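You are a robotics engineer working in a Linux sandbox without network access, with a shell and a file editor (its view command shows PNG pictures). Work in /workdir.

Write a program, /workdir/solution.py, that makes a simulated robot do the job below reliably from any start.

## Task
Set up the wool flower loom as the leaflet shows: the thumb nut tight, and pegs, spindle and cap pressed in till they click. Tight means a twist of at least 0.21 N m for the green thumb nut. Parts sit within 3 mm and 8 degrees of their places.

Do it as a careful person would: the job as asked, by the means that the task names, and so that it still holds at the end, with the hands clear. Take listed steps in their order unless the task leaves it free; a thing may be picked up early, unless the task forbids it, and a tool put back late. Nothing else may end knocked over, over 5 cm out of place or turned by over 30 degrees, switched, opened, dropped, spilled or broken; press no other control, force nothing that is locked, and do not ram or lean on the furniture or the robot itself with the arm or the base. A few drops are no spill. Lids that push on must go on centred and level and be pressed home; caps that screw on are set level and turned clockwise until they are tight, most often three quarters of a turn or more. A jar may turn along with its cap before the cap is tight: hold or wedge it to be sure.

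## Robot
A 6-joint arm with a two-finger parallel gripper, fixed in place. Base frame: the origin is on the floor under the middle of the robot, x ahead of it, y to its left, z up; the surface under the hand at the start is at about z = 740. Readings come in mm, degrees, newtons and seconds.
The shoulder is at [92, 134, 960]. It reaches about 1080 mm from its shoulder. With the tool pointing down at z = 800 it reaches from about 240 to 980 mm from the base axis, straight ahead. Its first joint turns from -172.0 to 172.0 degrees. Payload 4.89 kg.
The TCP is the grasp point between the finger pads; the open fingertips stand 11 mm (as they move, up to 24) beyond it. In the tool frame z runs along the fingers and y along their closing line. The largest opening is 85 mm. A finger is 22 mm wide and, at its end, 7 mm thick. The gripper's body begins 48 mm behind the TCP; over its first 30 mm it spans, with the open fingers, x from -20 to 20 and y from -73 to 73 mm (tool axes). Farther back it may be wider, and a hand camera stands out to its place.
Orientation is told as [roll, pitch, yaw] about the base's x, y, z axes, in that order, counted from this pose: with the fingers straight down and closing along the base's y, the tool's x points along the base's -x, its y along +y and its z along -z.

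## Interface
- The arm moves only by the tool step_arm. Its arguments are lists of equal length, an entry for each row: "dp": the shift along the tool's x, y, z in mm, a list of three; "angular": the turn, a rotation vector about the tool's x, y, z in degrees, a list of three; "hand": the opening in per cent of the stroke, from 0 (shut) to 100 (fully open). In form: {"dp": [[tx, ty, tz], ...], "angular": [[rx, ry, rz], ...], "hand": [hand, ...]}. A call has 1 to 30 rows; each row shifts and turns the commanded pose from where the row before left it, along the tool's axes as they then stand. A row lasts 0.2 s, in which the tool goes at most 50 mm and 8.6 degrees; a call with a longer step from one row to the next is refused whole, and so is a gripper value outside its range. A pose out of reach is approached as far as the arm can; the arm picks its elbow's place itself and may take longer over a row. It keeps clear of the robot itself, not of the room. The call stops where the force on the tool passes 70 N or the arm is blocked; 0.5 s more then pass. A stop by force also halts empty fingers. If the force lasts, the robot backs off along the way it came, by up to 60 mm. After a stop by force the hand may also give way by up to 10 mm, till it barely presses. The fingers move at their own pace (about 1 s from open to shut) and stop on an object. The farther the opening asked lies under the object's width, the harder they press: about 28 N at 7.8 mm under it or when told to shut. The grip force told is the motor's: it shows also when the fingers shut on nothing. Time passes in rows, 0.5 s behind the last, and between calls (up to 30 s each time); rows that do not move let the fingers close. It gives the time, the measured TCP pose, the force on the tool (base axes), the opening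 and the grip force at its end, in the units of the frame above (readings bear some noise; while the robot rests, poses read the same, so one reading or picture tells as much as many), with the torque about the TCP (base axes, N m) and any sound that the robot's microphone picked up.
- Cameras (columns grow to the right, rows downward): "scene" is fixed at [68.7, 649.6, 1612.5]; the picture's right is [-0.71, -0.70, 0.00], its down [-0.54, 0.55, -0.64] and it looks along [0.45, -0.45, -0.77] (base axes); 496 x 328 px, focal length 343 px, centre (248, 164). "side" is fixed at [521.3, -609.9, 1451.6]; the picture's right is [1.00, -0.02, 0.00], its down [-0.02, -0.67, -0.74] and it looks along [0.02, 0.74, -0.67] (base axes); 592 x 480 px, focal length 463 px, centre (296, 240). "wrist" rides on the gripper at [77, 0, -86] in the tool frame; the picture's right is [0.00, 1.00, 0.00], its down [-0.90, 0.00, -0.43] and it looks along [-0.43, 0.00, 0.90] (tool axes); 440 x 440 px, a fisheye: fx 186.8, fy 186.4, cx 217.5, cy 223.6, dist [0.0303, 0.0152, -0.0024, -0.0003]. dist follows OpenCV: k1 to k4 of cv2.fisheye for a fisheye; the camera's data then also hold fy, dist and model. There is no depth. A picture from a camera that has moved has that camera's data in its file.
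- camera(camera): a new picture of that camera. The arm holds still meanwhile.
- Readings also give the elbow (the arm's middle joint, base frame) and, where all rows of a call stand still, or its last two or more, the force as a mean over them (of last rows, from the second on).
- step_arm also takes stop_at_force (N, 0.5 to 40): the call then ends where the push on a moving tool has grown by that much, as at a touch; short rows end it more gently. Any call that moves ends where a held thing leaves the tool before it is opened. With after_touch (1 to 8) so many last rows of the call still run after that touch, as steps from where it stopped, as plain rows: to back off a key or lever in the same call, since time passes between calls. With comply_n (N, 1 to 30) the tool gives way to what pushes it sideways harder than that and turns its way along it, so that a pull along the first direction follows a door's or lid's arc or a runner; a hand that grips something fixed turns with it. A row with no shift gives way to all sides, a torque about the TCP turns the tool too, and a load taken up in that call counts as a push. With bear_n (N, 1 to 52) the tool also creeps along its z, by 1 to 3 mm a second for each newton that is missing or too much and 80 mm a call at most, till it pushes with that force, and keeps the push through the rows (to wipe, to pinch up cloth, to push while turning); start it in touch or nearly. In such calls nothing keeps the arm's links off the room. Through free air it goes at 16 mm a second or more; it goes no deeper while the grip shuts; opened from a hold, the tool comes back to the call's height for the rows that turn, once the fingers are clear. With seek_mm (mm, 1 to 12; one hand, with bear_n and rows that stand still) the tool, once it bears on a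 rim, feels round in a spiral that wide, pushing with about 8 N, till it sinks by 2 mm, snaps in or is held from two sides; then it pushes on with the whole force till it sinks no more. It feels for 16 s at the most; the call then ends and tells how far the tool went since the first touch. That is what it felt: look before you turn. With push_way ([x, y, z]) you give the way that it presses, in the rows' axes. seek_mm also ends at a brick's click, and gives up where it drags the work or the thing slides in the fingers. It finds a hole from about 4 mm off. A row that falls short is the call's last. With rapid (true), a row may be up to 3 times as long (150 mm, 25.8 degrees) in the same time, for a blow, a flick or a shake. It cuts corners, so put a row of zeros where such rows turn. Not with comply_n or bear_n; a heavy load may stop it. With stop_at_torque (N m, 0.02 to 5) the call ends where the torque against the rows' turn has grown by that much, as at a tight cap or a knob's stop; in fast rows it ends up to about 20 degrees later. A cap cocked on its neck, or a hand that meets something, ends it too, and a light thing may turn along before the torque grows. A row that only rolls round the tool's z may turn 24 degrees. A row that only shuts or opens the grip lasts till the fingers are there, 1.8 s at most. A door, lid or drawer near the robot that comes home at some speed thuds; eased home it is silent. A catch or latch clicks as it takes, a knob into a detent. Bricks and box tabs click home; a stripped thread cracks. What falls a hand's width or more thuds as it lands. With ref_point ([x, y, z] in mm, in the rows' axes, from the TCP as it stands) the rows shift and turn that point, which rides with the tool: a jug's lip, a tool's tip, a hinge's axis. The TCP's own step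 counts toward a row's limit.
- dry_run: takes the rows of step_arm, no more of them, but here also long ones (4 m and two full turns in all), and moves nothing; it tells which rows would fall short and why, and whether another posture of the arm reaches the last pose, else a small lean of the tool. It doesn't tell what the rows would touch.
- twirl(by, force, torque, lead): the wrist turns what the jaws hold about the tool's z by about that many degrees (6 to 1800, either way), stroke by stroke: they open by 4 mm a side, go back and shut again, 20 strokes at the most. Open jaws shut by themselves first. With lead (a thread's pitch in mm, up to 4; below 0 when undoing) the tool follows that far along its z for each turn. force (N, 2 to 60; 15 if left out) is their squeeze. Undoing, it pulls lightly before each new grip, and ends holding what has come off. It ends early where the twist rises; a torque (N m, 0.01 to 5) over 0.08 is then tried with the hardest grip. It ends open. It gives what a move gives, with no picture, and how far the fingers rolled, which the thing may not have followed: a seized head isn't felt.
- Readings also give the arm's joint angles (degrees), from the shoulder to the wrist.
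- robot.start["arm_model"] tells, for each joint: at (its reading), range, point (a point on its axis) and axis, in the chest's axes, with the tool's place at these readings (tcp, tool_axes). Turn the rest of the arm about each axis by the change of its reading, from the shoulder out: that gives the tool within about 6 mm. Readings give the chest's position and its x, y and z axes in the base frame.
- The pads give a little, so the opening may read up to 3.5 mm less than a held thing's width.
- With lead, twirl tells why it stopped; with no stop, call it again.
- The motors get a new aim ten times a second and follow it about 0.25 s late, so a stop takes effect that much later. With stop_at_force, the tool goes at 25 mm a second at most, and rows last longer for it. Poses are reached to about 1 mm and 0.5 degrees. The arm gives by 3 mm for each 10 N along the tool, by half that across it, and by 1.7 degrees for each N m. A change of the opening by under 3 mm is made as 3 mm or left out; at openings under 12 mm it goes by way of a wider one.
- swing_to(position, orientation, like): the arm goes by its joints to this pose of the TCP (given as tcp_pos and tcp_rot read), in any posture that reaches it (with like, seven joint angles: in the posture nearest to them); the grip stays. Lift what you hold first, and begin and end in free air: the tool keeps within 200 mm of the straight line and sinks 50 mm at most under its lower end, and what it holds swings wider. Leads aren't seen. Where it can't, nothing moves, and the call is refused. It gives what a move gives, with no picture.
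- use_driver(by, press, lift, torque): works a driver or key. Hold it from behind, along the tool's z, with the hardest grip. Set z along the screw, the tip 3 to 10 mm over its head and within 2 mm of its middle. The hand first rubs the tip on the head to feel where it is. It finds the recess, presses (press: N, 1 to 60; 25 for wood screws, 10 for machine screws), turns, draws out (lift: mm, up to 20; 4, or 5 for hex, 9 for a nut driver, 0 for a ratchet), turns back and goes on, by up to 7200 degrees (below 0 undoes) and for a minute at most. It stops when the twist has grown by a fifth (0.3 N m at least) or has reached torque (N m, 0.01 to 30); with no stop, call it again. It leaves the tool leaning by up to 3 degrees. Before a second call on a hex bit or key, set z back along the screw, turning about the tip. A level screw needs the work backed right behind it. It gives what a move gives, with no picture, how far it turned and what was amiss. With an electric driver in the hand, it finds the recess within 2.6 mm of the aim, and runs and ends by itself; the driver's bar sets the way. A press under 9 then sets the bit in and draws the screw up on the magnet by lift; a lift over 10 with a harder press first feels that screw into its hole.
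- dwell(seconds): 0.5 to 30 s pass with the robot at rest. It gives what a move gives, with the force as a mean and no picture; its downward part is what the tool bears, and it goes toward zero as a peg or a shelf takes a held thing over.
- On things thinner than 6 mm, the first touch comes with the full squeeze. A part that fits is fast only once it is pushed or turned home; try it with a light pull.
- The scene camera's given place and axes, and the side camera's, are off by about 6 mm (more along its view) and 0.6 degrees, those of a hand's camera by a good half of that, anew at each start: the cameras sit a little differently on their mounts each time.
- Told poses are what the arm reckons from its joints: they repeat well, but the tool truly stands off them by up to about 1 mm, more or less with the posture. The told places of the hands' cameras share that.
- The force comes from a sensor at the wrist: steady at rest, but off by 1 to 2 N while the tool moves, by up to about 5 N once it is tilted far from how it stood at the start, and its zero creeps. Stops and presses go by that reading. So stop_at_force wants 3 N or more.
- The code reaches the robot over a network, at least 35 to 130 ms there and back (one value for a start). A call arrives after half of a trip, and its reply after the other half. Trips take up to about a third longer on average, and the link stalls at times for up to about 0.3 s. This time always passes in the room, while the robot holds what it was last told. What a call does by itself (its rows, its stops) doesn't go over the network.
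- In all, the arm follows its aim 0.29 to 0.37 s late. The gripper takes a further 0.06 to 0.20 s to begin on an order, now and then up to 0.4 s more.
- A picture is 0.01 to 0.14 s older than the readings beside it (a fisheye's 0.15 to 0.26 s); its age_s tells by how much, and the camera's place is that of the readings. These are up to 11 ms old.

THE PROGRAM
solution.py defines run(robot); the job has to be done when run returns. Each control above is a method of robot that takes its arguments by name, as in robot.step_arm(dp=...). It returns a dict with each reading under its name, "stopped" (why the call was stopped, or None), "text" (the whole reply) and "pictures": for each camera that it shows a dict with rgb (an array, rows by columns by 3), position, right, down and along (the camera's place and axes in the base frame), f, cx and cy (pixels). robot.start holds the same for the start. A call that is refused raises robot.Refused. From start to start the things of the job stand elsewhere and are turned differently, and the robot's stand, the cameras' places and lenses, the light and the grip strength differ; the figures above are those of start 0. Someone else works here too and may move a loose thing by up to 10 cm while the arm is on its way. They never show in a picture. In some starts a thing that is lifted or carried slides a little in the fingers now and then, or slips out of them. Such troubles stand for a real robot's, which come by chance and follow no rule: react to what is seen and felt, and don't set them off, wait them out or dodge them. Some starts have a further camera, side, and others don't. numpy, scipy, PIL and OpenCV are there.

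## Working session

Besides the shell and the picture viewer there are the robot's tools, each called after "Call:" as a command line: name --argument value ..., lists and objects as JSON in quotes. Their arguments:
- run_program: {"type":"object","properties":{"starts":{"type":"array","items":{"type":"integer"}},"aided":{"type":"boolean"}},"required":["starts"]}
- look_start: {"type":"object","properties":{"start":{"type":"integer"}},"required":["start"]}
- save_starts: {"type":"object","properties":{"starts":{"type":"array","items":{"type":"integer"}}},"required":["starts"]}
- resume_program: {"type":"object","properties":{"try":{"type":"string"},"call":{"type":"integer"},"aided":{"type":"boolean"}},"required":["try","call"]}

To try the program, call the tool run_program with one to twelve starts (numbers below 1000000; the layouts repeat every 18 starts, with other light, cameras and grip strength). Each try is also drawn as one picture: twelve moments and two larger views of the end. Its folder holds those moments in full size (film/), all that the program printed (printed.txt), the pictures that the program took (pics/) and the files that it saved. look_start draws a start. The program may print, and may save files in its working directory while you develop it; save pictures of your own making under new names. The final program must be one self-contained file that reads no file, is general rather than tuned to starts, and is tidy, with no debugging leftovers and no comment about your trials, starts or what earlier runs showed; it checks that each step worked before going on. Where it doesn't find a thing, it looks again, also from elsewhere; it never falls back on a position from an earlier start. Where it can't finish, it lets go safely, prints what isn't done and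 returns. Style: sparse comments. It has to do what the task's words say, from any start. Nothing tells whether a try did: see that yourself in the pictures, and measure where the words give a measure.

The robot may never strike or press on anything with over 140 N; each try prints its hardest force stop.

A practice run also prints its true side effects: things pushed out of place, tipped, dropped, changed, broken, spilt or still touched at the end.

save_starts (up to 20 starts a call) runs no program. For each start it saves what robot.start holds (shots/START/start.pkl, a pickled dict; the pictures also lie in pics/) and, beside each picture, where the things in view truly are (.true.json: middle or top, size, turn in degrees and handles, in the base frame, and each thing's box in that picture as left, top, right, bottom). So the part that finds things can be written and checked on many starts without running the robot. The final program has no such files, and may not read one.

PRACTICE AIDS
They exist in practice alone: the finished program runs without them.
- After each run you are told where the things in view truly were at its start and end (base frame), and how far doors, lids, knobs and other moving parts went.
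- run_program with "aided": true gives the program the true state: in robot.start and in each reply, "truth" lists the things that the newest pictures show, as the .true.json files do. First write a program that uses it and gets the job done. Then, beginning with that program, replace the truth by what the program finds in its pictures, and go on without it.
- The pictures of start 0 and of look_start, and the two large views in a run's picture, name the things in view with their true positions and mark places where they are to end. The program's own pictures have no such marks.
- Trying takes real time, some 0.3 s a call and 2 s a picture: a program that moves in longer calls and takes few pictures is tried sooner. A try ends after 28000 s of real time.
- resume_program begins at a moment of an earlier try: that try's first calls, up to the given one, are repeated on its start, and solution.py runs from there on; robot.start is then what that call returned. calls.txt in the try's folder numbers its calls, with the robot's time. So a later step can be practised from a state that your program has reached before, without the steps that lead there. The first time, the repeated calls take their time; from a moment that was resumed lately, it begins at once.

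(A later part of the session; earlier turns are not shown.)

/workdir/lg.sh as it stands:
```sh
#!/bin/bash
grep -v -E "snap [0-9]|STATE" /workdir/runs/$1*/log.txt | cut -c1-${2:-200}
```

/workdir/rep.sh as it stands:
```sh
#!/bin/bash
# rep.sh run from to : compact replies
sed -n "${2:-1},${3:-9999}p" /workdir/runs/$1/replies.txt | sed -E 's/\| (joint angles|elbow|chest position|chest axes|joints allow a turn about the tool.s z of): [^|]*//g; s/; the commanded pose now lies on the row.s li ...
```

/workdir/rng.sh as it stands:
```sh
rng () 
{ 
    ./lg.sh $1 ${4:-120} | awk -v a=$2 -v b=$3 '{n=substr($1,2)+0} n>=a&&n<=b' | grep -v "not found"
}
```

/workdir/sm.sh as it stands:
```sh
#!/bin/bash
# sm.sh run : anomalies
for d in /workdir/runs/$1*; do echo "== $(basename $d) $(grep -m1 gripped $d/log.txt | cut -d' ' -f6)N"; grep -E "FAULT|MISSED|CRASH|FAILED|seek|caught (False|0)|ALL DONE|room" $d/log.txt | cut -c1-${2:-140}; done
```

Call:
run_program --starts '[12,100,101,102,103,104,105,106,107,108,109,110]'

```text
start 12: the program ran to its end; ended at 1508 s after 627 calls; force stops 0; side effects: none; picture: runs/038_start12/film.png
truly, at the start (base frame, mm): white petal disc middle [475.0, 488.0, 755.0], turned -114.0 degrees; orange wool bobbin middle [611.0, 676.0, 770.0], turned 144.0 degrees; blue yarn guide middle [689.0, -37.0, 782.0], turned -92.0 degrees; green thumb nut middle [680.0, 546.0, 748.0], turned -141.0 degrees; orange loom peg middle [524.0, 39.0, 747.0], turned 86.0 degrees; orange loom peg middle [572.0, -73.0, 747.0], turned 92.0 degrees; orange loom peg middle [551.0, 170.0, 747.0], turned -143.0 degrees; orange loom peg middle [728.0, -5.0, 747.0], turned 173.0 degrees; yellow loom peg middle [507.0, 233.0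, 747.0], turned -53.0 degrees; yellow loom peg middle [592.0, -180.0, 747.0], turned -167.0 degrees; yellow loom peg middle [589.0, -253.0, 747.0], turned -165.0 degrees; yellow loom peg middle [721.0, -167.0, 747.0], turned -138.0 degrees; wooden spindle middle [640.0, -145.0, 750.0], turned -127.0 degrees; red spindle cap middle [663.0, -242.0, 750.0], turned 75.0 degrees
truly, at the end (base frame, mm): white petal disc middle [655.0, 305.0, 777.0], turned -90.0 degrees; orange wool bobbin middle [679.0, 145.0, 797.0], turned 109.0 degrees; blue yarn guide middle [610.0, 195.0, 782.0], turned -90.0 degrees; green thumb nut middle [655.0, 305.0, 800.0], turned -176.0 degrees; orange loom peg middle [713.0, 305.0, 793.0], turned -43.0 degrees; orange loom peg middle [598.0, 306.0, 793.0], turned 144.0 degrees; orange loom peg middle [655.0, 247.0, 793.0], turned -81.0 degrees; orange loom peg middle [656.0, 363.0, 793.0], turned 68.0 degrees; yellow loom peg middle [689.0, 338.0, 785.0], turned 111.0 degrees; yellow loom peg middle [622.0, 339.0, 785.0], turned 89.0 degrees; yellow loom peg middle [622.0, 272.0, 785.0], turned -120.0 degrees; yellow loom peg middle [689.0, 272.0, 785.0], turned -17.0 degrees; wooden spindle middle [680.0, 145.0, 794.0], turned 56.0 degrees; red spindle cap middle [680.0, 145.0, 839.0], turned 164.0 degrees; peg block middle [648.0, 6.0, 750.0], turned -92.0 degrees; leaflet middle [971.0, 175.0, 873.0], turned -85.0 degrees

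start 100: the program ran to its end; ended at 1263 s after 486 calls; force stops 0; side effects: none; picture: runs/038_start100/film.png
truly, at the start (base frame, mm): white petal disc middle [869.0, 472.0, 755.0], turned 160.0 degrees; orange wool bobbin middle [677.0, 468.0, 770.0], turned -134.0 degrees; blue yarn guide middle [779.0, -74.0, 782.0], turned -88.0 degrees; green thumb nut middle [787.0, 735.0, 748.0], turned 137.0 degrees; orange loom peg middle [661.0, -159.0, 747.0], turned -25.0 degrees; orange loom peg middle [608.0, 197.0, 747.0], turned -154.0 degrees; orange loom peg middle [729.0, 62.0, 747.0], turned -100.0 degrees; orange loom peg middle [825.0, 40.0, 747.0], turned 33.0 degrees; yellow loom peg middle [660.0, 4.0, 747.0], turned 144.0 degrees; yellow loom peg middle [642.0, 255.0, 747.0], turned 89.0 degrees; yellow loom peg middle [788.0, -197.0, 747.0], turned -166.0 degrees; yellow loom peg middle [857.0, -53.0, 747.0], turned 99.0 degrees; wooden spindle middle [566.0, 97.0, 750.0], turned -81.0 degrees; red spindle cap middle [750.0, -174.0, 750.0], turned 1.0 degrees
truly, at the end (base frame, mm): white petal disc middle [755.0, 305.0, 777.0], turned -90.0 degrees; orange wool bobbin middle [780.0, 145.0, 797.0], turned -159.0 degrees; blue yarn guide middle [710.0, 195.0, 782.0], turned -90.0 degrees; green thumb nut middle [755.0, 305.0, 800.0], turned 106.0 degrees; orange loom peg middle [697.0, 305.0, 793.0], turned 147.0 degrees; orange loom peg middle [813.0, 305.0, 793.0], turned -71.0 degrees; orange loom peg middle [755.0, 247.0, 793.0], turned -51.0 degrees; orange loom peg middle [754.0, 363.0, 793.0], turned 107.0 degrees; yellow loom peg middle [722.0, 272.0, 785.0], turned -79.0 degrees; yellow loom peg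 middle [788.0, 272.0, 785.0], turned -62.0 degrees; yellow loom peg middle [788.0, 339.0, 785.0], turned 69.0 degrees; yellow loom peg middle [721.0, 338.0, 785.0], turned 82.0 degrees; wooden spindle middle [780.0, 145.0, 794.0], turned -60.0 degrees; red spindle cap middle [780.0, 145.0, 839.0], turned 12.0 degrees; peg block middle [735.0, -33.0, 750.0], turned -88.0 degrees; leaflet middle [1054.0, 139.0, 873.0], turned -102.0 degrees

start 101: the program ran to its end; ended at 1244 s after 489 calls; force stops 0; side effects: none; picture: runs/038_start101/film.png
truly, at the start (base frame, mm): white petal disc middle [480.0, 514.0, 755.0], turned -29.0 degrees; orange wool bobbin middle [737.0, 763.0, 770.0], turned 80.0 degrees; blue yarn guide middle [687.0, 40.0, 782.0], turned -90.0 degrees; green thumb nut middle [590.0, 670.0, 748.0], turned 121.0 degrees; orange loom peg middle [604.0, 181.0, 747.0], turned -21.0 degrees; orange loom peg middle [669.0, 186.0, 747.0], turned 97.0 degrees; orange loom peg middle [759.0, 223.0, 747.0], turned 2.0 degrees; orange loom peg middle [578.0, -125.0, 747.0], turned 127.0 degrees; yellow loom peg middle [756.0, 113.0, 747.0], turned -52.0 degrees; yellow loom peg middle [664.0, -86.0, 747.0], turned 148.0 degrees; yellow loom peg middle [698.0, -16.0, 747.0], turned -73.0 degrees; yellow loom peg middle [515.0, 334.0, 747.0], turned -96.0 degrees; wooden spindle middle [754.0, 358.0, 750.0], turned -170.0 degrees; red spindle cap middle [833.0, -66.0, 750.0], turned -104.0 degrees
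truly, at the end (base frame, mm): white petal disc middle [655.0, 405.0, 777.0], turned -90.0 degrees; orange wool bobbin middle [680.0, 244.0, 797.0], turned 54.0 degrees; blue yarn guide middle [610.0, 295.0, 782.0], turned -90.0 degrees; green thumb nut middle [655.0, 405.0, 800.0], turned 85.0 degrees; orange loom peg middle [597.0, 405.0, 793.0], turned 141.0 degrees; orange loom peg middle [655.0, 347.0, 793.0], turned 40.0 degrees; orange loom peg middle [713.0, 405.0, 793.0], turned -52.0 degrees; orange loom peg middle [655.0, 464.0, 793.0], turned 115.0 degrees; yellow loom peg middle [622.0, 372.0, 785.0], turned -134.0 degrees; yellow loom peg middle [688.0, 439.0, 785.0], turned 113.0 degrees; yellow loom peg middle [688.0, 372.0, 785.0], turned -49.0 degrees; yellow loom peg middle [622.0, 439.0, 785.0], turned 107.0 degrees; wooden spindle middle [680.0, 245.0, 794.0], turned 7.0 degrees; red spindle cap middle [680.0, 245.0, 839.0], turned -100.0 degrees; peg block middle [644.0, 80.0, 750.0], turned -89.0 degrees; leaflet middle [955.0, 325.0, 873.0], turned -77.0 degrees

start 102: the program ran to its end; ended at 1262 s after 497 calls; force stops 0; side effects: none; picture: runs/038_start102/film.png
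truly, at the start (base frame, mm): white petal disc middle [475.0, 488.0, 755.0], turned -114.0 degrees; orange wool bobbin middle [611.0, 676.0, 770.0], turned 144.0 degrees; blue yarn guide middle [689.0, -37.0, 782.0], turned -92.0 degrees; green thumb nut middle [680.0, 546.0, 748.0], turned -141.0 degrees; orange loom peg middle [524.0, 39.0, 747.0], turned 86.0 degrees; orange loom peg middle [572.0, -73.0, 747.0], turned 92.0 degrees; orange loom peg middle [551.0, 170.0, 747.0], turned -143.0 degrees; orange loom peg middle [728.0, -5.0, 747.0], turned 173.0 degrees; yellow loom peg middle [507.0, 233.0, 747.0], turned -53.0 degrees; yellow loom peg middle [592.0, -180.0, 747.0], turned -167.0 degrees; yellow loom peg middle [589.0, -253.0, 747.0], turned -165.0 degrees; yellow loom peg middle [721.0, -167.0, 747.0], turned -138.0 degrees; wooden spindle middle [640.0, -145.0, 750.0], turned -127.0 degrees; red spindle cap middle [663.0, -242.0, 750.0], turned 75.0 degrees; peg block middle [648.0, 6.0, 750.0], turned -92.0 degrees
truly, at the end (base frame, mm): white petal disc middle [655.0, 305.0, 777.0], turned -90.0 degrees; orange wool bobbin middle [679.0, 145.0, 797.0], turned 109.0 degrees; blue yarn guide middle [610.0, 195.0, 782.0], turned -90.0 degrees; green thumb nut middle [655.0, 305.0, 800.0], turned -167.0 degrees; orange loom peg middle [713.0, 305.0, 793.0], turned -46.0 degrees; orange loom peg middle [656.0, 363.0, 793.0], turned 91.0 degrees; orange loom peg middle [655.0, 247.0, 793.0], turned -80.0 degrees; orange loom peg middle [597.0, 305.0, 793.0], turned -166.0 degrees; yellow loom peg middle [689.0, 338.0, 785.0], turned 111.0 degrees; yellow loom peg middle [622.0, 338.0, 785.0], turned 81.0 degrees; yellow loom peg middle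 [622.0, 272.0, 785.0], turned -129.0 degrees; yellow loom peg middle [688.0, 272.0, 785.0], turned -16.0 degrees; wooden spindle middle [680.0, 145.0, 794.0], turned 1.0 degrees; red spindle cap middle [680.0, 145.0, 839.0], turned -171.0 degrees; peg block middle [648.0, 6.0, 750.0], turned -92.0 degrees; leaflet middle [971.0, 175.0, 873.0], turned -85.0 degrees

start 103: the program ran to its end; ended at 1154 s after 463 calls; force stops 0; side effects: none; picture: runs/038_start103/film.png
truly, at the start (base frame, mm): white petal disc middle [558.0, 399.0, 755.0], turned 116.0 degrees; orange wool bobbin middle [713.0, 299.0, 770.0], turned -136.0 degrees; blue yarn guide middle [637.0, -160.0, 782.0], turned -90.0 degrees; green thumb nut middle [802.0, 593.0, 748.0], turned 166.0 degrees; orange loom peg middle [742.0, -141.0, 747.0], turned 77.0 degrees; orange loom peg middle [480.0, 204.0, 747.0], turned 145.0 degrees; orange loom peg middle [556.0, -16.0, 747.0], turned -100.0 degrees; orange loom peg middle [747.0, -66.0, 747.0], turned -4.0 degrees; yellow loom peg middle [528.0, -281.0, 747.0], turned -28.0 degrees; yellow loom peg middle [509.0, 134.0, 747.0], turned -124.0 degrees; yellow loom peg middle [470.0, 88.0, 747.0], turned 160.0 degrees; yellow loom peg middle [477.0, -135.0, 747.0], turned -71.0 degrees; wooden spindle middle [749.0, 76.0, 750.0], turned 4.0 degrees; red spindle cap middle [630.0, -276.0, 750.0], turned -1.0 degrees; peg block middle [595.0, -118.0, 750.0], turned -90.0 degrees; leaflet middle [932.0, 109.0, 873.0], turned -102.0 degrees
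truly, at the end (base frame, mm): white petal disc middle [605.0, 205.0, 777.0], turned -90.0 degrees; orange wool bobbin middle [630.0, 45.0, 797.0], turned -155.0 degrees; blue yarn guide middle [560.0, 95.0, 782.0], turned -90.0 degrees; green thumb nut middle [605.0, 205.0, 800.0], turned 134.0 degrees; orange loom peg middle [604.0, 263.0, 793.0], turned 66.0 degrees; orange loom peg middle [605.0, 147.0, 793.0], turned -103.0 degrees; orange loom peg middle [663.0, 206.0, 793.0], turned 6.0 degrees; orange loom peg middle [547.0, 205.0, 793.0], turned 174.0 degrees; yellow loom peg middle [571.0, 238.0, 785.0], turned 75.0 degrees; yellow loom peg middle [638.0, 239.0, 785.0], turned 8.0 degrees; yellow loom peg middle [638.0, 172.0, 785.0], turned -83.0 degrees; yellow loom peg middle [572.0, 172.0, 785.0], turned -105.0 degrees; wooden spindle middle [630.0, 45.0, 794.0], turned 25.0 degrees; red spindle cap middle [630.0, 45.0, 839.0], turned 29.0 degrees; peg block middle [594.0, -121.0, 750.0], turned -89.0 degrees; leaflet middle [932.0, 109.0, 873.0], turned -102.0 degrees

start 104: the program ran to its end; ended at 1238 s after 484 calls; force stops 0; side effects: none; picture: runs/038_start104/film.png
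truly, at the start (base frame, mm): white petal disc middle [439.0, 475.0, 755.0], turned -151.0 degrees; orange wool bobbin middle [666.0, 684.0, 770.0], turned 89.0 degrees; blue yarn guide middle [724.0, 23.0, 782.0], turned -81.0 degrees; green thumb nut middle [657.0, 754.0, 748.0], turned -25.0 degrees; orange loom peg middle [776.0, 346.0, 747.0], turned 55.0 degrees; orange loom peg middle [678.0, -172.0, 747.0], turned 172.0 degrees; orange loom peg middle [512.0, -38.0, 747.0], turned 175.0 degrees; orange loom peg middle [530.0, 44.0, 747.0], turned -150.0 degrees; yellow loom peg middle [772.0, 261.0, 747.0], turned 49.0 degrees; yellow loom peg middle [754.0, 63.0, 747.0], turned 69.0 degrees; yellow loom peg middle [685.0, -93.0, 747.0], turned 14.0 degrees; yellow loom peg middle [589.0, 101.0, 747.0], turned -32.0 degrees; wooden spindle middle [518.0, 272.0, 750.0], turned -121.0 degrees; red spindle cap middle [789.0, -138.0, 750.0], turned 152.0 degrees; peg block middle [676.0, 58.0, 750.0], turned -81.0 degrees
truly, at the end (base frame, mm): white petal disc middle [655.0, 355.0, 777.0], turned -90.0 degrees; orange wool bobbin middle [679.0, 195.0, 797.0], turned 60.0 degrees; blue yarn guide middle [610.0, 245.0, 782.0], turned -90.0 degrees; green thumb nut middle [655.0, 355.0, 800.0], turned -23.0 degrees; orange loom peg middle [597.0, 355.0, 793.0], turned 150.0 degrees; orange loom peg middle [655.0, 297.0, 793.0], turned -64.0 degrees; orange loom peg middle [655.0, 413.0, 793.0], turned 83.0 degrees; orange loom peg middle [713.0, 355.0, 793.0], turned -32.0 degrees; yellow loom peg middle [622.0, 388.0, 785.0], turned 115.0 degrees; yellow loom peg middle [689.0, 322.0, 785.0], turned -59.0 degrees; yellow loom peg middle [689.0, 389.0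, 785.0], turned 76.0 degrees; yellow loom peg middle [622.0, 322.0, 785.0], turned -83.0 degrees; wooden spindle middle [680.0, 195.0, 794.0], turned 48.0 degrees; red spindle cap middle [680.0, 195.0, 839.0], turned 178.0 degrees; peg block middle [675.0, 57.0, 750.0], turned -81.0 degrees; leaflet middle [951.0, 209.0, 873.0], turned -81.0 degrees

start 105: the program ran to its end; ended at 1294 s after 516 calls; force stops 0; side effects: none; picture: runs/038_start105/film.png
truly, at the start (base frame, mm): white petal disc middle [665.0, 481.0, 755.0], turned 38.0 degrees; orange wool bobbin middle [563.0, 721.0, 770.0], turned 127.0 degrees; blue yarn guide middle [637.0, -60.0, 782.0], turned -90.0 degrees; green thumb nut middle [451.0, 299.0, 748.0], turned -102.0 degrees; orange loom peg middle [668.0, -5.0, 747.0], turned -96.0 degrees; orange loom peg middle [670.0, -150.0, 747.0], turned 54.0 degrees; orange loom peg middle [702.0, -48.0, 747.0], turned -52.0 degrees; orange loom peg middle [707.0, -90.0, 747.0], turned -2.0 degrees; yellow loom peg middle [477.0, -111.0, 747.0], turned -46.0 degrees; yellow loom peg middle [631.0, -118.0, 747.0], turned 42.0 degrees; yellow loom peg middle [731.0, 91.0, 747.0], turned 46.0 degrees; yellow loom peg middle [559.0, 87.0, 747.0], turned -93.0 degrees; wooden spindle middle [718.0, 32.0, 750.0], turned -144.0 degrees; red spindle cap middle [611.0, -179.0, 750.0], turned 177.0 degrees; peg block middle [595.0, -18.0, 750.0], turned -90.0 degrees; leaflet middle [887.0, 224.0, 873.0], turned -89.0 degrees
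truly, at the end (base frame, mm): white petal disc middle [605.0, 305.0, 777.0], turned -90.0 degrees; orange wool bobbin middle [630.0, 145.0, 797.0], turned 88.0 degrees; blue yarn guide middle [560.0, 195.0, 782.0], turned -90.0 degrees; green thumb nut middle [605.0, 305.0, 800.0], turned -127.0 degrees; orange loom peg middle [605.0, 247.0, 793.0], turned -56.0 degrees; orange loom peg middle [604.0, 363.0, 793.0], turned 60.0 degrees; orange loom peg middle [663.0, 306.0, 793.0], turned -105.0 degrees; orange loom peg middle [547.0, 305.0, 793.0], turned 148.0 degrees; yellow loom peg middle [572.0, 272.0, 785.0], turned -132.0 degrees; yellow loom peg middle [638.0, 339.0, 785.0], turned 69.0 degrees; yellow loom peg middle [638.0, 272.0, 785.0], turned -81.0 degrees; yellow loom peg middle [571.0, 338.0, 785.0], turned 135.0 degrees; wooden spindle middle [630.0, 145.0, 794.0], turned 120.0 degrees; red spindle cap middle [630.0, 145.0, 839.0], turned -155.0 degrees; peg block middle [595.0, -18.0, 750.0], turned -90.0 degrees; leaflet middle [887.0, 224.0, 873.0], turned -89.0 degrees

start 106: the program ran to its end; ended at 1171 s after 460 calls; force stops 0; side effects: none; picture: runs/038_start106/film.png
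truly, at the start (base frame, mm): white petal disc middle [701.0, 616.0, 755.0], turned 164.0 degrees; orange wool bobbin middle [558.0, 626.0, 770.0], turned -159.0 degrees; blue yarn guide middle [682.0, 31.0, 782.0], turned -82.0 degrees; green thumb nut middle [552.0, 479.0, 748.0], turned -131.0 degrees; orange loom peg middle [558.0, -32.0, 747.0], turned 139.0 degrees; orange loom peg middle [539.0, 223.0, 747.0], turned 33.0 degrees; orange loom peg middle [673.0, -48.0, 747.0], turned -148.0 degrees; orange loom peg middle [556.0, 41.0, 747.0], turned -174.0 degrees; yellow loom peg middle [763.0, 436.0, 747.0], turned 152.0 degrees; yellow loom peg middle [564.0, 198.0, 747.0], turned -151.0 degrees; yellow loom peg middle [677.0, -104.0, 747.0], turned 61.0 degrees; yellow loom peg middle [785.0, 258.0, 747.0], turned 86.0 degrees; wooden spindle middle [765.0, 379.0, 750.0], turned -165.0 degrees; red spindle cap middle [742.0, 120.0, 750.0], turned 158.0 degrees
truly, at the end (base frame, mm): white petal disc middle [655.0, 405.0, 777.0], turned -90.0 degrees; orange wool bobbin middle [680.0, 246.0, 797.0], turned 173.0 degrees; blue yarn guide middle [610.0, 295.0, 782.0], turned -90.0 degrees; green thumb nut middle [655.0, 405.0, 800.0], turned -139.0 degrees; orange loom peg middle [713.0, 405.0, 793.0], turned -17.0 degrees; orange loom peg middle [597.0, 405.0, 793.0], turned 136.0 degrees; orange loom peg middle [655.0, 347.0, 793.0], turned -125.0 degrees; orange loom peg middle [655.0, 463.0, 793.0], turned 95.0 degrees; yellow loom peg middle [688.0, 372.0, 785.0], turned -8.0 degrees; yellow loom peg middle [622.0, 372.0, 785.0], turned -91.0 degrees; yellow loom peg middle [622.0, 438.0, 785.0], turned 84.0 degrees; yellow loom peg middle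 [688.0, 438.0, 785.0], turned 116.0 degrees; wooden spindle middle [680.0, 245.0, 794.0], turned 38.0 degrees; red spindle cap middle [680.0, 245.0, 839.0], turned 148.0 degrees; peg block middle [635.0, 67.0, 750.0], turned -82.0 degrees; leaflet middle [949.0, 286.0, 873.0], turned -94.0 degrees

start 107: the program ran to its end; ended at 1153 s after 455 calls; force stops 0; side effects: none; picture: runs/038_start107/film.png
truly, at the start (base frame, mm): white petal disc middle [540.0, 477.0, 755.0], turned -145.0 degrees; orange wool bobbin middle [716.0, 742.0, 770.0], turned 11.0 degrees; blue yarn guide middle [737.0, -10.0, 782.0], turned -90.0 degrees; green thumb nut middle [691.0, 490.0, 748.0], turned 170.0 degrees; orange loom peg middle [739.0, 133.0, 747.0], turned 10.0 degrees; orange loom peg middle [708.0, -188.0, 747.0], turned 89.0 degrees; orange loom peg middle [601.0, 232.0, 747.0], turned 178.0 degrees; orange loom peg middle [575.0, -32.0, 747.0], turned -121.0 degrees; yellow loom peg middle [811.0, 23.0, 747.0], turned -88.0 degrees; yellow loom peg middle [771.0, -35.0, 747.0], turned 37.0 degrees; yellow loom peg middle [579.0, 149.0, 747.0], turned -87.0 degrees; yellow loom peg middle [804.0, 131.0, 747.0], turned -97.0 degrees; wooden spindle middle [601.0, -109.0, 750.0], turned 88.0 degrees; red spindle cap middle [827.0, -167.0, 750.0], turned -95.0 degrees; peg block middle [695.0, 32.0, 750.0], turned -90.0 degrees
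truly, at the end (base frame, mm): white petal disc middle [705.0, 355.0, 777.0], turned -90.0 degrees; orange wool bobbin middle [730.0, 195.0, 797.0], turned -20.0 degrees; blue yarn guide middle [660.0, 245.0, 782.0], turned -90.0 degrees; green thumb nut middle [705.0, 355.0, 800.0], turned 147.0 degrees; orange loom peg middle [705.0, 297.0, 793.0], turned -101.0 degrees; orange loom peg middle [763.0, 355.0, 793.0], turned -56.0 degrees; orange loom peg middle [705.0, 413.0, 793.0], turned 89.0 degrees; orange loom peg middle [647.0, 355.0, 793.0], turned 171.0 degrees; yellow loom peg middle [671.0, 388.0, 785.0], turned 102.0 degrees; yellow loom peg middle [671.0, 322.0, 785.0], turned -95.0 degrees; yellow loom peg middle [738.0, 388.0, 785.0], turned 86.0 degrees; yellow loom peg middle [738.0, 322.0, 785.0], turned -68.0 degrees; wooden spindle middle [730.0, 195.0, 794.0], turned 76.0 degrees; red spindle cap middle [730.0, 195.0, 839.0], turned -66.0 degrees; peg block middle [695.0, 32.0, 750.0], turned -90.0 degrees; leaflet middle [959.0, 258.0, 873.0], turned -92.0 degrees

start 108: the program ran to its end; ended at 1162 s after 469 calls; force stops 0; side effects: none; picture: runs/038_start108/film.png
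truly, at the start (base frame, mm): white petal disc middle [456.0, 354.0, 755.0], turned 20.0 degrees; orange wool bobbin middle [471.0, 615.0, 770.0], turned 29.0 degrees; blue yarn guide middle [637.0, -110.0, 782.0], turned -90.0 degrees; green thumb nut middle [655.0, 496.0, 748.0], turned -70.0 degrees; orange loom peg middle [465.0, 19.0, 747.0], turned 75.0 degrees; orange loom peg middle [506.0, 92.0, 747.0], turned -101.0 degrees; orange loom peg middle [637.0, -232.0, 747.0], turned -141.0 degrees; orange loom peg middle [524.0, 38.0, 747.0], turned -132.0 degrees; yellow loom peg middle [712.0, 110.0, 747.0], turned 47.0 degrees; yellow loom peg middle [558.0, 38.0, 747.0], turned -130.0 degrees; yellow loom peg middle [688.0, -160.0, 747.0], turned -36.0 degrees; yellow loom peg middle [560.0, -265.0, 747.0], turned -167.0 degrees; wooden spindle middle [524.0, -204.0, 750.0], turned -121.0 degrees; red spindle cap middle [715.0, 4.0, 750.0], turned -5.0 degrees; peg block middle [595.0, -68.0, 750.0], turned -90.0 degrees
truly, at the end (base frame, mm): white petal disc middle [605.0, 255.0, 777.0], turned -90.0 degrees; orange wool bobbin middle [630.0, 94.0, 797.0], turned -15.0 degrees; blue yarn guide middle [560.0, 145.0, 782.0], turned -90.0 degrees; green thumb nut middle [605.0, 255.0, 800.0], turned -106.0 degrees; orange loom peg middle [605.0, 313.0, 793.0], turned 99.0 degrees; orange loom peg middle [547.0, 256.0, 793.0], turned -171.0 degrees; orange loom peg middle [663.0, 255.0, 793.0], turned 42.0 degrees; orange loom peg middle [605.0, 197.0, 793.0], turned 107.0 degrees; yellow loom peg middle [638.0, 222.0, 785.0], turned -22.0 degrees; yellow loom peg middle [638.0, 288.0, 785.0], turned 78.0 degrees; yellow loom peg middle [572.0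, 222.0, 785.0], turned -110.0 degrees; yellow loom peg middle [572.0, 289.0, 785.0], turned 108.0 degrees; wooden spindle middle [630.0, 95.0, 794.0], turned 20.0 degrees; red spindle cap middle [630.0, 95.0, 839.0], turned 83.0 degrees; peg block middle [595.0, -68.0, 750.0], turned -90.0 degrees; leaflet middle [915.0, 312.0, 873.0], turned -78.0 degrees

start 109: the program ran to its end; ended at 1254 s after 529 calls; force stops 0; side effects: none; picture: runs/038_start109/film.png
truly, at the start (base frame, mm): white petal disc middle [423.0, 600.0, 755.0], turned -15.0 degrees; orange wool bobbin middle [620.0, 825.0, 770.0], turned -70.0 degrees; blue yarn guide middle [622.0, 25.0, 782.0], turned -93.0 degrees; green thumb nut middle [801.0, 700.0, 748.0], turned -24.0 degrees; orange loom peg middle [600.0, -69.0, 747.0], turned 128.0 degrees; orange loom peg middle [747.0, 159.0, 747.0], turned 161.0 degrees; orange loom peg middle [752.0, 369.0, 747.0], turned 171.0 degrees; orange loom peg middle [745.0, 204.0, 747.0], turned -29.0 degrees; yellow loom peg middle [497.0, -17.0, 747.0], turned -53.0 degrees; yellow loom peg middle [530.0, 170.0, 747.0], turned 70.0 degrees; yellow loom peg middle [550.0, 315.0, 747.0], turned -130.0 degrees; yellow loom peg middle [535.0, 207.0, 747.0], turned -61.0 degrees; wooden spindle middle [589.0, -169.0, 750.0], turned -98.0 degrees; red spindle cap middle [775.0, 37.0, 750.0], turned -3.0 degrees; peg block middle [582.0, 69.0, 750.0], turned -93.0 degrees
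truly, at the end (base frame, mm): white petal disc middle [655.0, 405.0, 777.0], turned -90.0 degrees; orange wool bobbin middle [621.0, 814.0, 770.0], turned -59.0 degrees; blue yarn guide middle [622.0, 25.0, 782.0], turned -93.0 degrees; green thumb nut middle [655.0, 405.0, 800.0], turned -65.0 degrees; orange loom peg middle [713.0, 405.0, 793.0], turned -44.0 degrees; orange loom peg middle [655.0, 463.0, 793.0], turned 119.0 degrees; orange loom peg middle [655.0, 347.0, 793.0], turned -108.0 degrees; orange loom peg middle [597.0, 405.0, 793.0], turned 166.0 degrees; yellow loom peg middle [622.0, 372.0, 785.0], turned -67.0 degrees; yellow loom peg middle [688.0, 439.0, 785.0], turned 114.0 degrees; yellow loom peg middle [688.0, 372.0, 785.0], turned 172.0 degrees; yellow loom peg middle [621.0, 439.0, 785.0], turned 129.0 degrees; wooden spindle middle [680.0, 245.0, 794.0], turned 61.0 degrees; red spindle cap middle [775.0, 37.0, 750.0], turned -3.0 degrees
12 the bobbin no place to look from

start 110: the program ran to its end; ended at 1215 s after 487 calls; force stops 0; side effects: none; picture: runs/038_start110/film.png
truly, at the start (base frame, mm): white petal disc middle [641.0, 531.0, 755.0], turned -150.0 degrees; orange wool bobbin middle [821.0, 504.0, 770.0], turned -94.0 degrees; blue yarn guide middle [737.0, -10.0, 782.0], turned -90.0 degrees; green thumb nut middle [528.0, 399.0, 748.0], turned 163.0 degrees; orange loom peg middle [879.0, -22.0, 747.0], turned -47.0 degrees; orange loom peg middle [575.0, 270.0, 747.0], turned -153.0 degrees; orange loom peg middle [624.0, 134.0, 747.0], turned -125.0 degrees; orange loom peg middle [581.0, -98.0, 747.0], turned -127.0 degrees; yellow loom peg middle [774.0, 30.0, 747.0],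 turned -17.0 degrees; yellow loom peg middle [581.0, 181.0, 747.0], turned -152.0 degrees; yellow loom peg middle [559.0, 121.0, 747.0], turned -151.0 degrees; yellow loom peg middle [783.0, 69.0, 747.0], turned 99.0 degrees; wooden spindle middle [845.0, -56.0, 750.0], turned -45.0 degrees; red spindle cap middle [809.0, -135.0, 750.0], turned 42.0 degrees
truly, at the end (base frame, mm): white petal disc middle [705.0, 355.0, 777.0], turned -90.0 degrees; orange wool bobbin middle [730.0, 194.0, 797.0], turned -110.0 degrees; blue yarn guide middle [660.0, 245.0, 782.0], turned -90.0 degrees; green thumb nut middle [705.0, 355.0, 800.0], turned 119.0 degrees; orange loom peg middle [763.0, 356.0, 793.0], turned -65.0 degrees; orange loom peg middle [705.0, 413.0, 793.0], turned 88.0 degrees; orange loom peg middle [706.0, 297.0, 793.0], turned -55.0 degrees; orange loom peg middle [647.0, 355.0, 793.0], turned 147.0 degrees; yellow loom peg middle [672.0, 322.0, 785.0], turned -83.0 degrees; yellow loom peg middle [738.0, 389.0, 785.0], turned 109.0 degrees; yellow loom peg middle [739.0, 322.0, 785.0], turned -12.0 degrees; yellow loom peg middle [672.0, 388.0, 785.0], turned 78.0 degrees; wooden spindle middle [730.0, 195.0, 794.0], turned 75.0 degrees; red spindle cap middle [730.0, 195.0, 839.0], turned 66.0 degrees; peg block middle [695.0, 32.0, 750.0], turned -90.0 degrees; leaflet middle [1026.0, 269.0, 873.0], turned -107.0 degrees
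```

```bash
cd /workdir; ./sm.sh 038 130
```

```text
== 038_start100 31.3N
[486] ALL DONE cpu 31.82
== 038_start101 32.9N
[232] neighbour room ('orange', [631.57, 170.71, 745.44], [-0.928, 0.37, 0.05], -111.7) False
[232] sweep room ([714.51, 186.9, 765.89], -90.0, 0.0) ([559.51, 186.79, 765.89], -90.0, 0.0) 4
[238] swept room [91.59, -1.09, -0.69] [-0.6, -1.7, -0.5]
[242] neighbour room ('orange', [655.42, 200.56, 745.44], [-0.978, -0.203, 0.05], -78.3) False
[242] sweep room ([663.85, 184.39, 765.89], -90.3, 0.0) ([563.86, 184.86, 765.89], -90.3, 0.0) 4
[248] swept room [0.54, -0.26, -0.19] [0.7, -0.2, -0.1]
[417] seek [-2.55, 1.2, 11.8] [2.0, -1.8, -11.4] stopped in row 3: it sank and bears agai 
[489] ALL DONE cpu 36.66
== 038_start102 27.0N
[313] FAULT the arm was stopped on its way: stopped in row 12: the held thing left the tool; the commanded pose is now the measure
[497] ALL DONE cpu 40.47
== 038_start103 24.6N
[273] sweep room ([600.49, -16.62, 765.09], -90.0, 0.0) ([505.49, -16.61, 765.09], -90.0, 0.0) 4
[279] swept room [-0.89, 0.01, 0.21] [0.6, 0.5, 0.2]
[463] ALL DONE cpu 32.33
== 038_start104 36.3N
[48] seek [-0.2, 0.29, 46.25] [-0.6, -0.4, -42.2] stopped in row 3: it sank and bears agai 
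[57] MISSED the nut has been moved
[95] sweep room ([749.48, 99.44, 766.2], 15.0, 0.0) ([784.42, -30.96, 766.2], 15.0, 0.0) 3
[102] swept room [-0.82, -1.44, 0.2] [0.3, -0.4, -0.4]
[475] seek [-1.86, 0.96, 6.6] [0.0, -1.2, -13.9] stopped in row 3: it sank and bears agai 
[484] ALL DONE cpu 34.31
== 038_start105 28.4N
[36] MISSED the disc has been moved
[134] neighbour room ('orange', [651.24, -126.31, 745.64], [0.639, -0.768, 0.05], 39.7) True
[275] neighbour room ('orange', [728.0, -35.15, 745.64], [-0.916, -0.398, 0.05], -66.5) True
[516] ALL DONE cpu 37.51
== 038_start106 26.6N
[460] ALL DONE cpu 31.09
== 038_start107 32.7N
[455] ALL DONE cpu 30.15
== 038_start108 39.7N
[110] sweep room ([595.74, 38.4, 765.9], -90.2, 0.0) ([510.74, 38.68, 765.9], -90.2, 0.0) 4
[116] swept room [-0.64, 0.32, -0.2] [0.0, 0.1, 0.3]
[229] MISSED the orange has been moved
[469] ALL DONE cpu 33.65
== 038_start109 22.7N
[94] FAULT the yellow was lost in lifting 
[444] FAULT the arm was stopped on its way: stopped in row 5: the held thing left the tool; the commanded pose is now the measured
[492] FAULT the arm was stopped on its way: stopped in row 4: the held thing left the tool; the commanded pose is now the measured
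[497] FAULT no place to look from 
[520] FAULT no place to look from 
[524] FAULT no place to look from 
[528] FAULT no place to look from 
[528] FAILED no place to look from
== 038_start110 34.1N
[36] MISSED the disc has been moved
[487] ALL DONE cpu 38.53
== 038_start12 21.7N
[65] seek [0.39, 1.05, 8.31] [-0.2, -0.2, -0.1] stopped in row 3: it sank and bears agai 
[404] seek [-2.25, -2.54, 3.53] [2.1, 2.7, -4.0]  
[411] FAULT the spindle has not stayed in its place 
[494] FAULT the arm was stopped on its way: stopped in row 7: the held thing left the tool; the commanded pose is now the measured
[553] FAULT the arm was stopped on its way: stopped in row 10: the held thing left the tool; the commanded pose is now the measure
[627] ALL DONE cpu 64.11
```

```bash
cd /workdir && . ./rng.sh; rng 038_start109 80 110 170 | grep -v poses; echo ...; rng 038_start109 430 530 170 | grep -v poses; ./rep.sh 038_start109 442 446 | cut -c1-260;  ./rep.sh 038_start109 490 493 | cut -c1-260
```

```text
[82] rests [0.74, 0.21, 0.0]
[83] ===== 3 a yellow peg
[85] found yellow 0.63 [550.42, 315.17, 118.53] 0.85 739.6
[85] fetch ('yellow', [560.18, 297.22, 744.67], [-0.476, 0.875, 0.083], -151.5) False None (-95.0, 0.0, 53.6, 41.6)
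[87] still yellow [-0.5, 0.5] 0.64
[90] touch [-0.45, -0.13, -3.26]
[93] gripped yellow 41.6 41.6 22.5 [0.55, 0.37, -0.16]
[94] FAULT the yellow was lost in lifting 
[105] inspected ('yellow', [564.37, 279.22, 743.96], [-0.725, 0.686, 0.069], 44.2) 0.81 [547.98, 294.92, 743.6]
[105] fetch ('yellow', [564.35, 279.23, 744.67], [-0.724, 0.685, 0.083], -133.4) False None (0.0, 0.0, 28.0, 16.0)
[107] still yellow [0.0, 1.0] 0.37
...
[433] found spindle 0.67 [580.51, -160.44, 293.7] 0.97 739.6
[433] fetch ('spindle', [562.95, -120.42, 754.54], [0.399, -0.91, -0.116], 23.7) True None (180.0, 46.66, 23, 10)
[435] still spindle [-1.0, 1.0] 0.38
[439] touch [-0.22, 0.69, -1.05]
[442] gripped spindle 10 9.6 22.4 [-0.12, 0.89, 0.05]
[444] FAULT the arm was stopped on its way: stopped in row 5: the held thing left the tool; the commanded pose is now the measured one 
[449] hole [679.37, 246.67, 761.6] [679.69, 245.88, 761.6]
[458] inspected ('spindle', [562.39, -119.05, 754.08], [0.399, -0.91, -0.111], -157.2) 0.88 [579.11, -156.73, 743.6]
[458] fetch ('spindle', [562.4, -119.07, 754.54], [0.399, -0.91, -0.116], 23.7) True None (180.0, 46.66, 23, 10)
[460] still spindle [-1.0, 1.5] 0.41
[464] touch [-0.07, -0.06, -1.15]
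[466] gripped spindle 10 9.6 22.8 [-0.07, 0.04, -0.15]
[472] push 5 [-0.54, 0.03, 11.44] 
[473] push 15 [-0.08, 0.19, 12.81] snap
[479] rests [-0.09, -0.28, -0.4]
[480] pressed [0.31, -0.18, -0.4] snap
[481] ===== 12 the bobbin
[484] found bobbin 0.84 [618.86, 825.41] 0.95 739.6
[484] fetch ('bobbin', [618.86, 825.41, 739.6], [0.0, 0.0, 1.0], 0.0) True None (53.14, 24.0, 64, 48)
[486] still bobbin [0.0, 0.5] 0.8
[490] gripped bobbin 48 47.2 22.5 [0.09, 0.1, -0.21]
[492] FAULT the arm was stopped on its way: stopped in row 4: the held thing left the tool; the commanded pose is now the measured one 
[497] FAULT no place to look from 
[520] FAULT no place to look from 
[524] FAULT no place to look from 
[528] FAULT no place to look from 
[528] FAILED no place to look from
[442] step_arm {} 3 0.0 | 1092.3 | pos: [584.4, -168.7, 765.2] | rot: [-0.4, -46.4, 113.8] | force: [-0.6, 0.8, 1.0] | mean force: [-0.45, 0.48, 1.11] | torque: [-0.12, -0.14, 0.02] | opening: 9.6 | ff: 22.4 
[443] step_arm {} 8 0.0 | 1094.5 | pos: [584.2, -168.9, 799.3] | rot: [-0.4, -46.4, 113.8] | force: [-0.9, 0.7, 0.2] | mean force: [-0.66, 0.73, 0.23] | torque: [-0.03, -0.14, -0.01] | opening: 9.6 | ff: 22.5 
[444] step_arm {} 30 0.0 | 1096.0 | pos: [583.9, -169.6, 874.1] | rot: [-0.4, -46.2, 113.8] | force: [-0.8, 0.8, 0.7] | torque: [-0.1, -0.15, -0.02] | opening: 0.0 | ff: 19.0 | stopped in row 5: the held thing left the tool; the commanded pose is now the measu
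[445] step_arm {} 3 0.0 | 1097.3 | pos: [584.0, -169.5, 873.9] | rot: [-0.4, -46.2, 113.8] | force: [-0.5, 0.2, 0.7] | mean force: [-0.57, 0.49, 0.78] | torque: [-0.06, -0.11, -0.02] | opening: 0.0 | ff: 18.1 
[446] step_arm {} 3 23.529411764705884 | 1099.0 | pos: [584.0, -169.5, 873.9] | rot: [-0.4, -46.2, 113.8] | force: [-0.7, 0.0, 0.9] | mean force: [-0.56, 0.51, 0.78] | torque: [-0.05, -0.14, -0.05] | opening: 20.0 | ff: 0.0 
[490] step_arm {} 3 0.0 | 1196.6 | pos: [615.5, 820.9, 791.2] | rot: [-0.2, -24.0, 53.3] | force: [-0.3, -1.0, 1.1] | mean force: [-0.32, -0.82, 1.16] | torque: [0.12, -0.03, 0.02] | opening: 47.2 | ff: 22.5 
[491] step_arm {} 8 0.0 | 1198.9 | pos: [615.6, 820.7, 829.5] | rot: [-0.2, -24.0, 53.3] | force: [-0.4, -0.9, 0.5] | mean force: [-0.53, -0.9, 0.39] | torque: [0.09, -0.05, 0.0] | opening: 47.2 | ff: 23.2 
[492] step_arm {} 29 0.0 | 1200.4 | pos: [618.5, 793.4, 878.9] | rot: [-0.1, -23.9, 51.6] | force: [0.0, -0.1, 0.7] | torque: [-0.01, 0.01, 0.01] | opening: 0.0 | ff: 10.0 | stopped in row 4: the held thing left the tool; the commanded pose is now the measured
[493] step_arm {} 3 0.0 | 1201.7 | pos: [618.6, 793.4, 879.1] | rot: [-0.2, -23.8, 51.6] | force: [0.2, -0.6, 0.4] | mean force: [0.09, -0.54, 0.86] | torque: [0.09, 0.04, 0.02] | opening: 0.0 | ff: 18.5 
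```

```bash
cd /workdir && . ./rng.sh; rng 038_start12 385 630 150 | grep -v -E "poses|still|touch"
```

```text
[385] hole [679.24, 146.69, 761.6] [679.09, 145.9, 761.6]
[388] found spindle 0.77 [639.26, -143.23, 172.5] 0.98 739.6
[388] fetch ('spindle', [682.58, -148.93, 754.54], [-0.985, 0.13, -0.116], -97.5) True None (-180.0, 46.66, 23, 10)
[397] gripped spindle 10 10.0 21.8 [0.55, 0.52, -0.15]
[402] push 5 [-0.3, -0.37, -0.28] 
[403] push 15 [-0.35, -0.22, -0.13] 
[404] seek [-2.25, -2.54, 3.53] [2.1, 2.7, -4.0]  
[405] push 15 [-3.67, -2.1, 13.69] 
[411] FAULT the spindle has not stayed in its place 
[415] hole [679.24, 146.69, 761.6] [679.38, 146.15, 761.6]
[423] inspected ('spindle', [875.14, 149.07, 753.12], [-0.816, 0.568, -0.111], 53.3) 0.81 [836.14, 177.8, 743.6]
[423] fetch ('spindle', [875.12, 149.08, 754.54], [-0.815, 0.568, -0.116], -124.9) False None (-180.0, 0.0, 22.0, 10.0)
[431] gripped spindle 10.0 9.5 21.8 [0.1, 0.27, -0.71]
[444] inspected ('spindle', [803.43, 36.23, 753.25], [0.029, 0.993, -0.114], -2.0) 0.87 [804.62, 77.02, 743.6]
[444] fetch ('spindle', [803.43, 36.24, 754.54], [0.028, 0.993, -0.116], 178.4) True None (-180.0, 46.66, 23, 10)
[453] gripped spindle 10 10.0 21.5 [0.13, -0.81, -0.55]
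[457] push 5 [-0.26, 0.36, 2.08] 
[458] push 15 [-0.98, 0.74, 11.28] snap
[463] rests [0.02, -0.15, -0.8]
[464] pressed [0.52, -0.05, -0.8] snap
[465] ===== 12 the bobbin
[467] found bobbin 0.81 [610.47, 676.13] 0.95 739.6
[467] fetch ('bobbin', [610.47, 676.13, 739.6], [0.0, 0.0, 1.0], 0.0) True None (47.92, 0.0, 64, 48)
[473] gripped bobbin 48 47.2 21.4 [-0.57, -0.13, 0.63]
[480] push 5 [-0.51, 0.14, 71.2] 
[481] push 6 [-0.51, 0.24, 71.2] 
[483] ===== 13 the cap
[485] found cap 0.77 [662.13, -240.25] 0.93 739.6
[485] fetch ('cap', [662.13, -240.25, 739.6], [0.0, 0.0, 1.0], 0.0) True None (-19.94, 0.0, 42, 26)
[492] gripped cap 26 25.5 21.9 [-0.33, -0.25, -0.32]
[494] FAULT the arm was stopped on its way: stopped in row 7: the held thing left the tool; the commanded pose is now the measured one 
[505] inspected ('cap', [698.83, -253.63, 757.96], [-0.009, -0.005, -1.0], 5.0) 0.92 [699.72, -255.25, 749.6]
[505] fetch ('cap', [698.83, -253.63, 759.46], [-0.009, -0.005, -1.0], 5.0) False -59.59 (131.89, 30.0, 38, 26)
[513] gripped cap 26 26.0 21.8 [0.05, 0.33, 0.5]
[526] inspected ('cap', [701.29, -272.89, 751.2], [-0.17, 0.984, 0.055], 10.4) 0.92 [699.99, -264.78, 745.6]
[526] fetch ('cap', [701.29, -272.89, 752.58], [-0.17, 0.984, 0.055], 10.4) False -56.83 (-180.0, 30.0, 38, 26)
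[532] gripped cap 26 25.5 21.9 [0.33, -0.49, -0.29]
[545] inspected ('cap', [700.62, -259.15, 739.84], [0.007, -0.097, 0.995], 22.1) 0.91 [700.6, -260.14, 743.6]
[545] fetch ('cap', [700.7, -260.12, 739.6], [0.0, 0.0, 1.0], 22.1) True None (-20.37, 0.0, 42, 26)
[551] gripped cap 26 26.0 21.8 [0.9, 0.22, -0.02]
[553] FAULT the arm was stopped on its way: stopped in row 10: the held thing left the tool; the commanded pose is now the measured one 
[564] inspected ('cap', [565.25, -130.55, 740.18], [0.143, -0.168, 0.975], -116.8) 0.89 [564.38, -131.59, 743.6]
[564] fetch ('cap', [565.25, -130.55, 741.68], [0.143, -0.168, 0.975], -116.8) False 12.76 (-0.0, 0.0, 38, 26)
[570] gripped cap 26 25.5 21.6 [0.14, 0.14, 0.73]
[583] inspected ('cap', [561.63, -141.49, 739.73], [0.001, -0.015, 1.0], 10.7) 0.92 [561.75, -141.73, 743.6]
[583] fetch ('cap', [561.64, -141.64, 739.6], [0.0, 0.0, 1.0], 10.7) True None (-14.15, 0.0, 42, 26)
[589] gripped cap 26 25.5 21.9 [-0.34, -0.46, 0.18]
[594] push 5 [-0.27, 0.5, 8.6] 
[595] push 15 [-0.57, 0.62, 11.4] snap
[601] rests [0.32, -0.05, -0.2]
[602] pressed [0.72, -0.05, -0.2] snap
[603] ===== 14 the guide
[605] hole [609.24, 196.7, 761.6] [609.07, 196.29, 761.6]
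[607] found guide 0.57 687.94 -36.06 88.69 0.81 87.99
[607] fetch ('guide', [687.94, -36.06, 747.6], [0.0, 0.0, 1.0], 88.7) True None (-1.31, 0.0, 26, 10)
[613] gripped guide 10 10.0 22.0 [0.26, 0.06, 0.59]
[618] push 5 [-0.35, 0.19, 2.4] 
[619] push 10 [-0.45, 0.19, 14.2] 
[624] rests [0.63, -0.29, -0.2]
[625] pressed [0.53, 0.01, -0.2] 
[627] ALL DONE cpu 64.11
```

```bash
cd /workdir; ls; wc -l src/*
```

```text
__pycache__
base0.py
build.sh
cal_off.py
dbg.py
dr.sh
dv.py
e1.py
ed.py
final.py
lg.sh
lib.py
pics
rep.sh
res.sh
rng.sh
runs
shots
sm.sh
solution.py
src
start0
t1.py
t2.py
t3.py
t4.py
t5.py
t6.py
t7.py
t8.py
tr.py
v
vis.py
x1.py
x2.py
x3.py
x4.py
x5.py
   59 src/a_geo.py
  164 src/b_shapes.py
  336 src/c_vision.py
  157 src/d_arm.py
  285 src/e_room.py
  146 src/f_eye.py
  179 src/f_find.py
  341 src/g_hand.py
  226 src/h_job.py
   26 src/i_run.py
 1919 total
```

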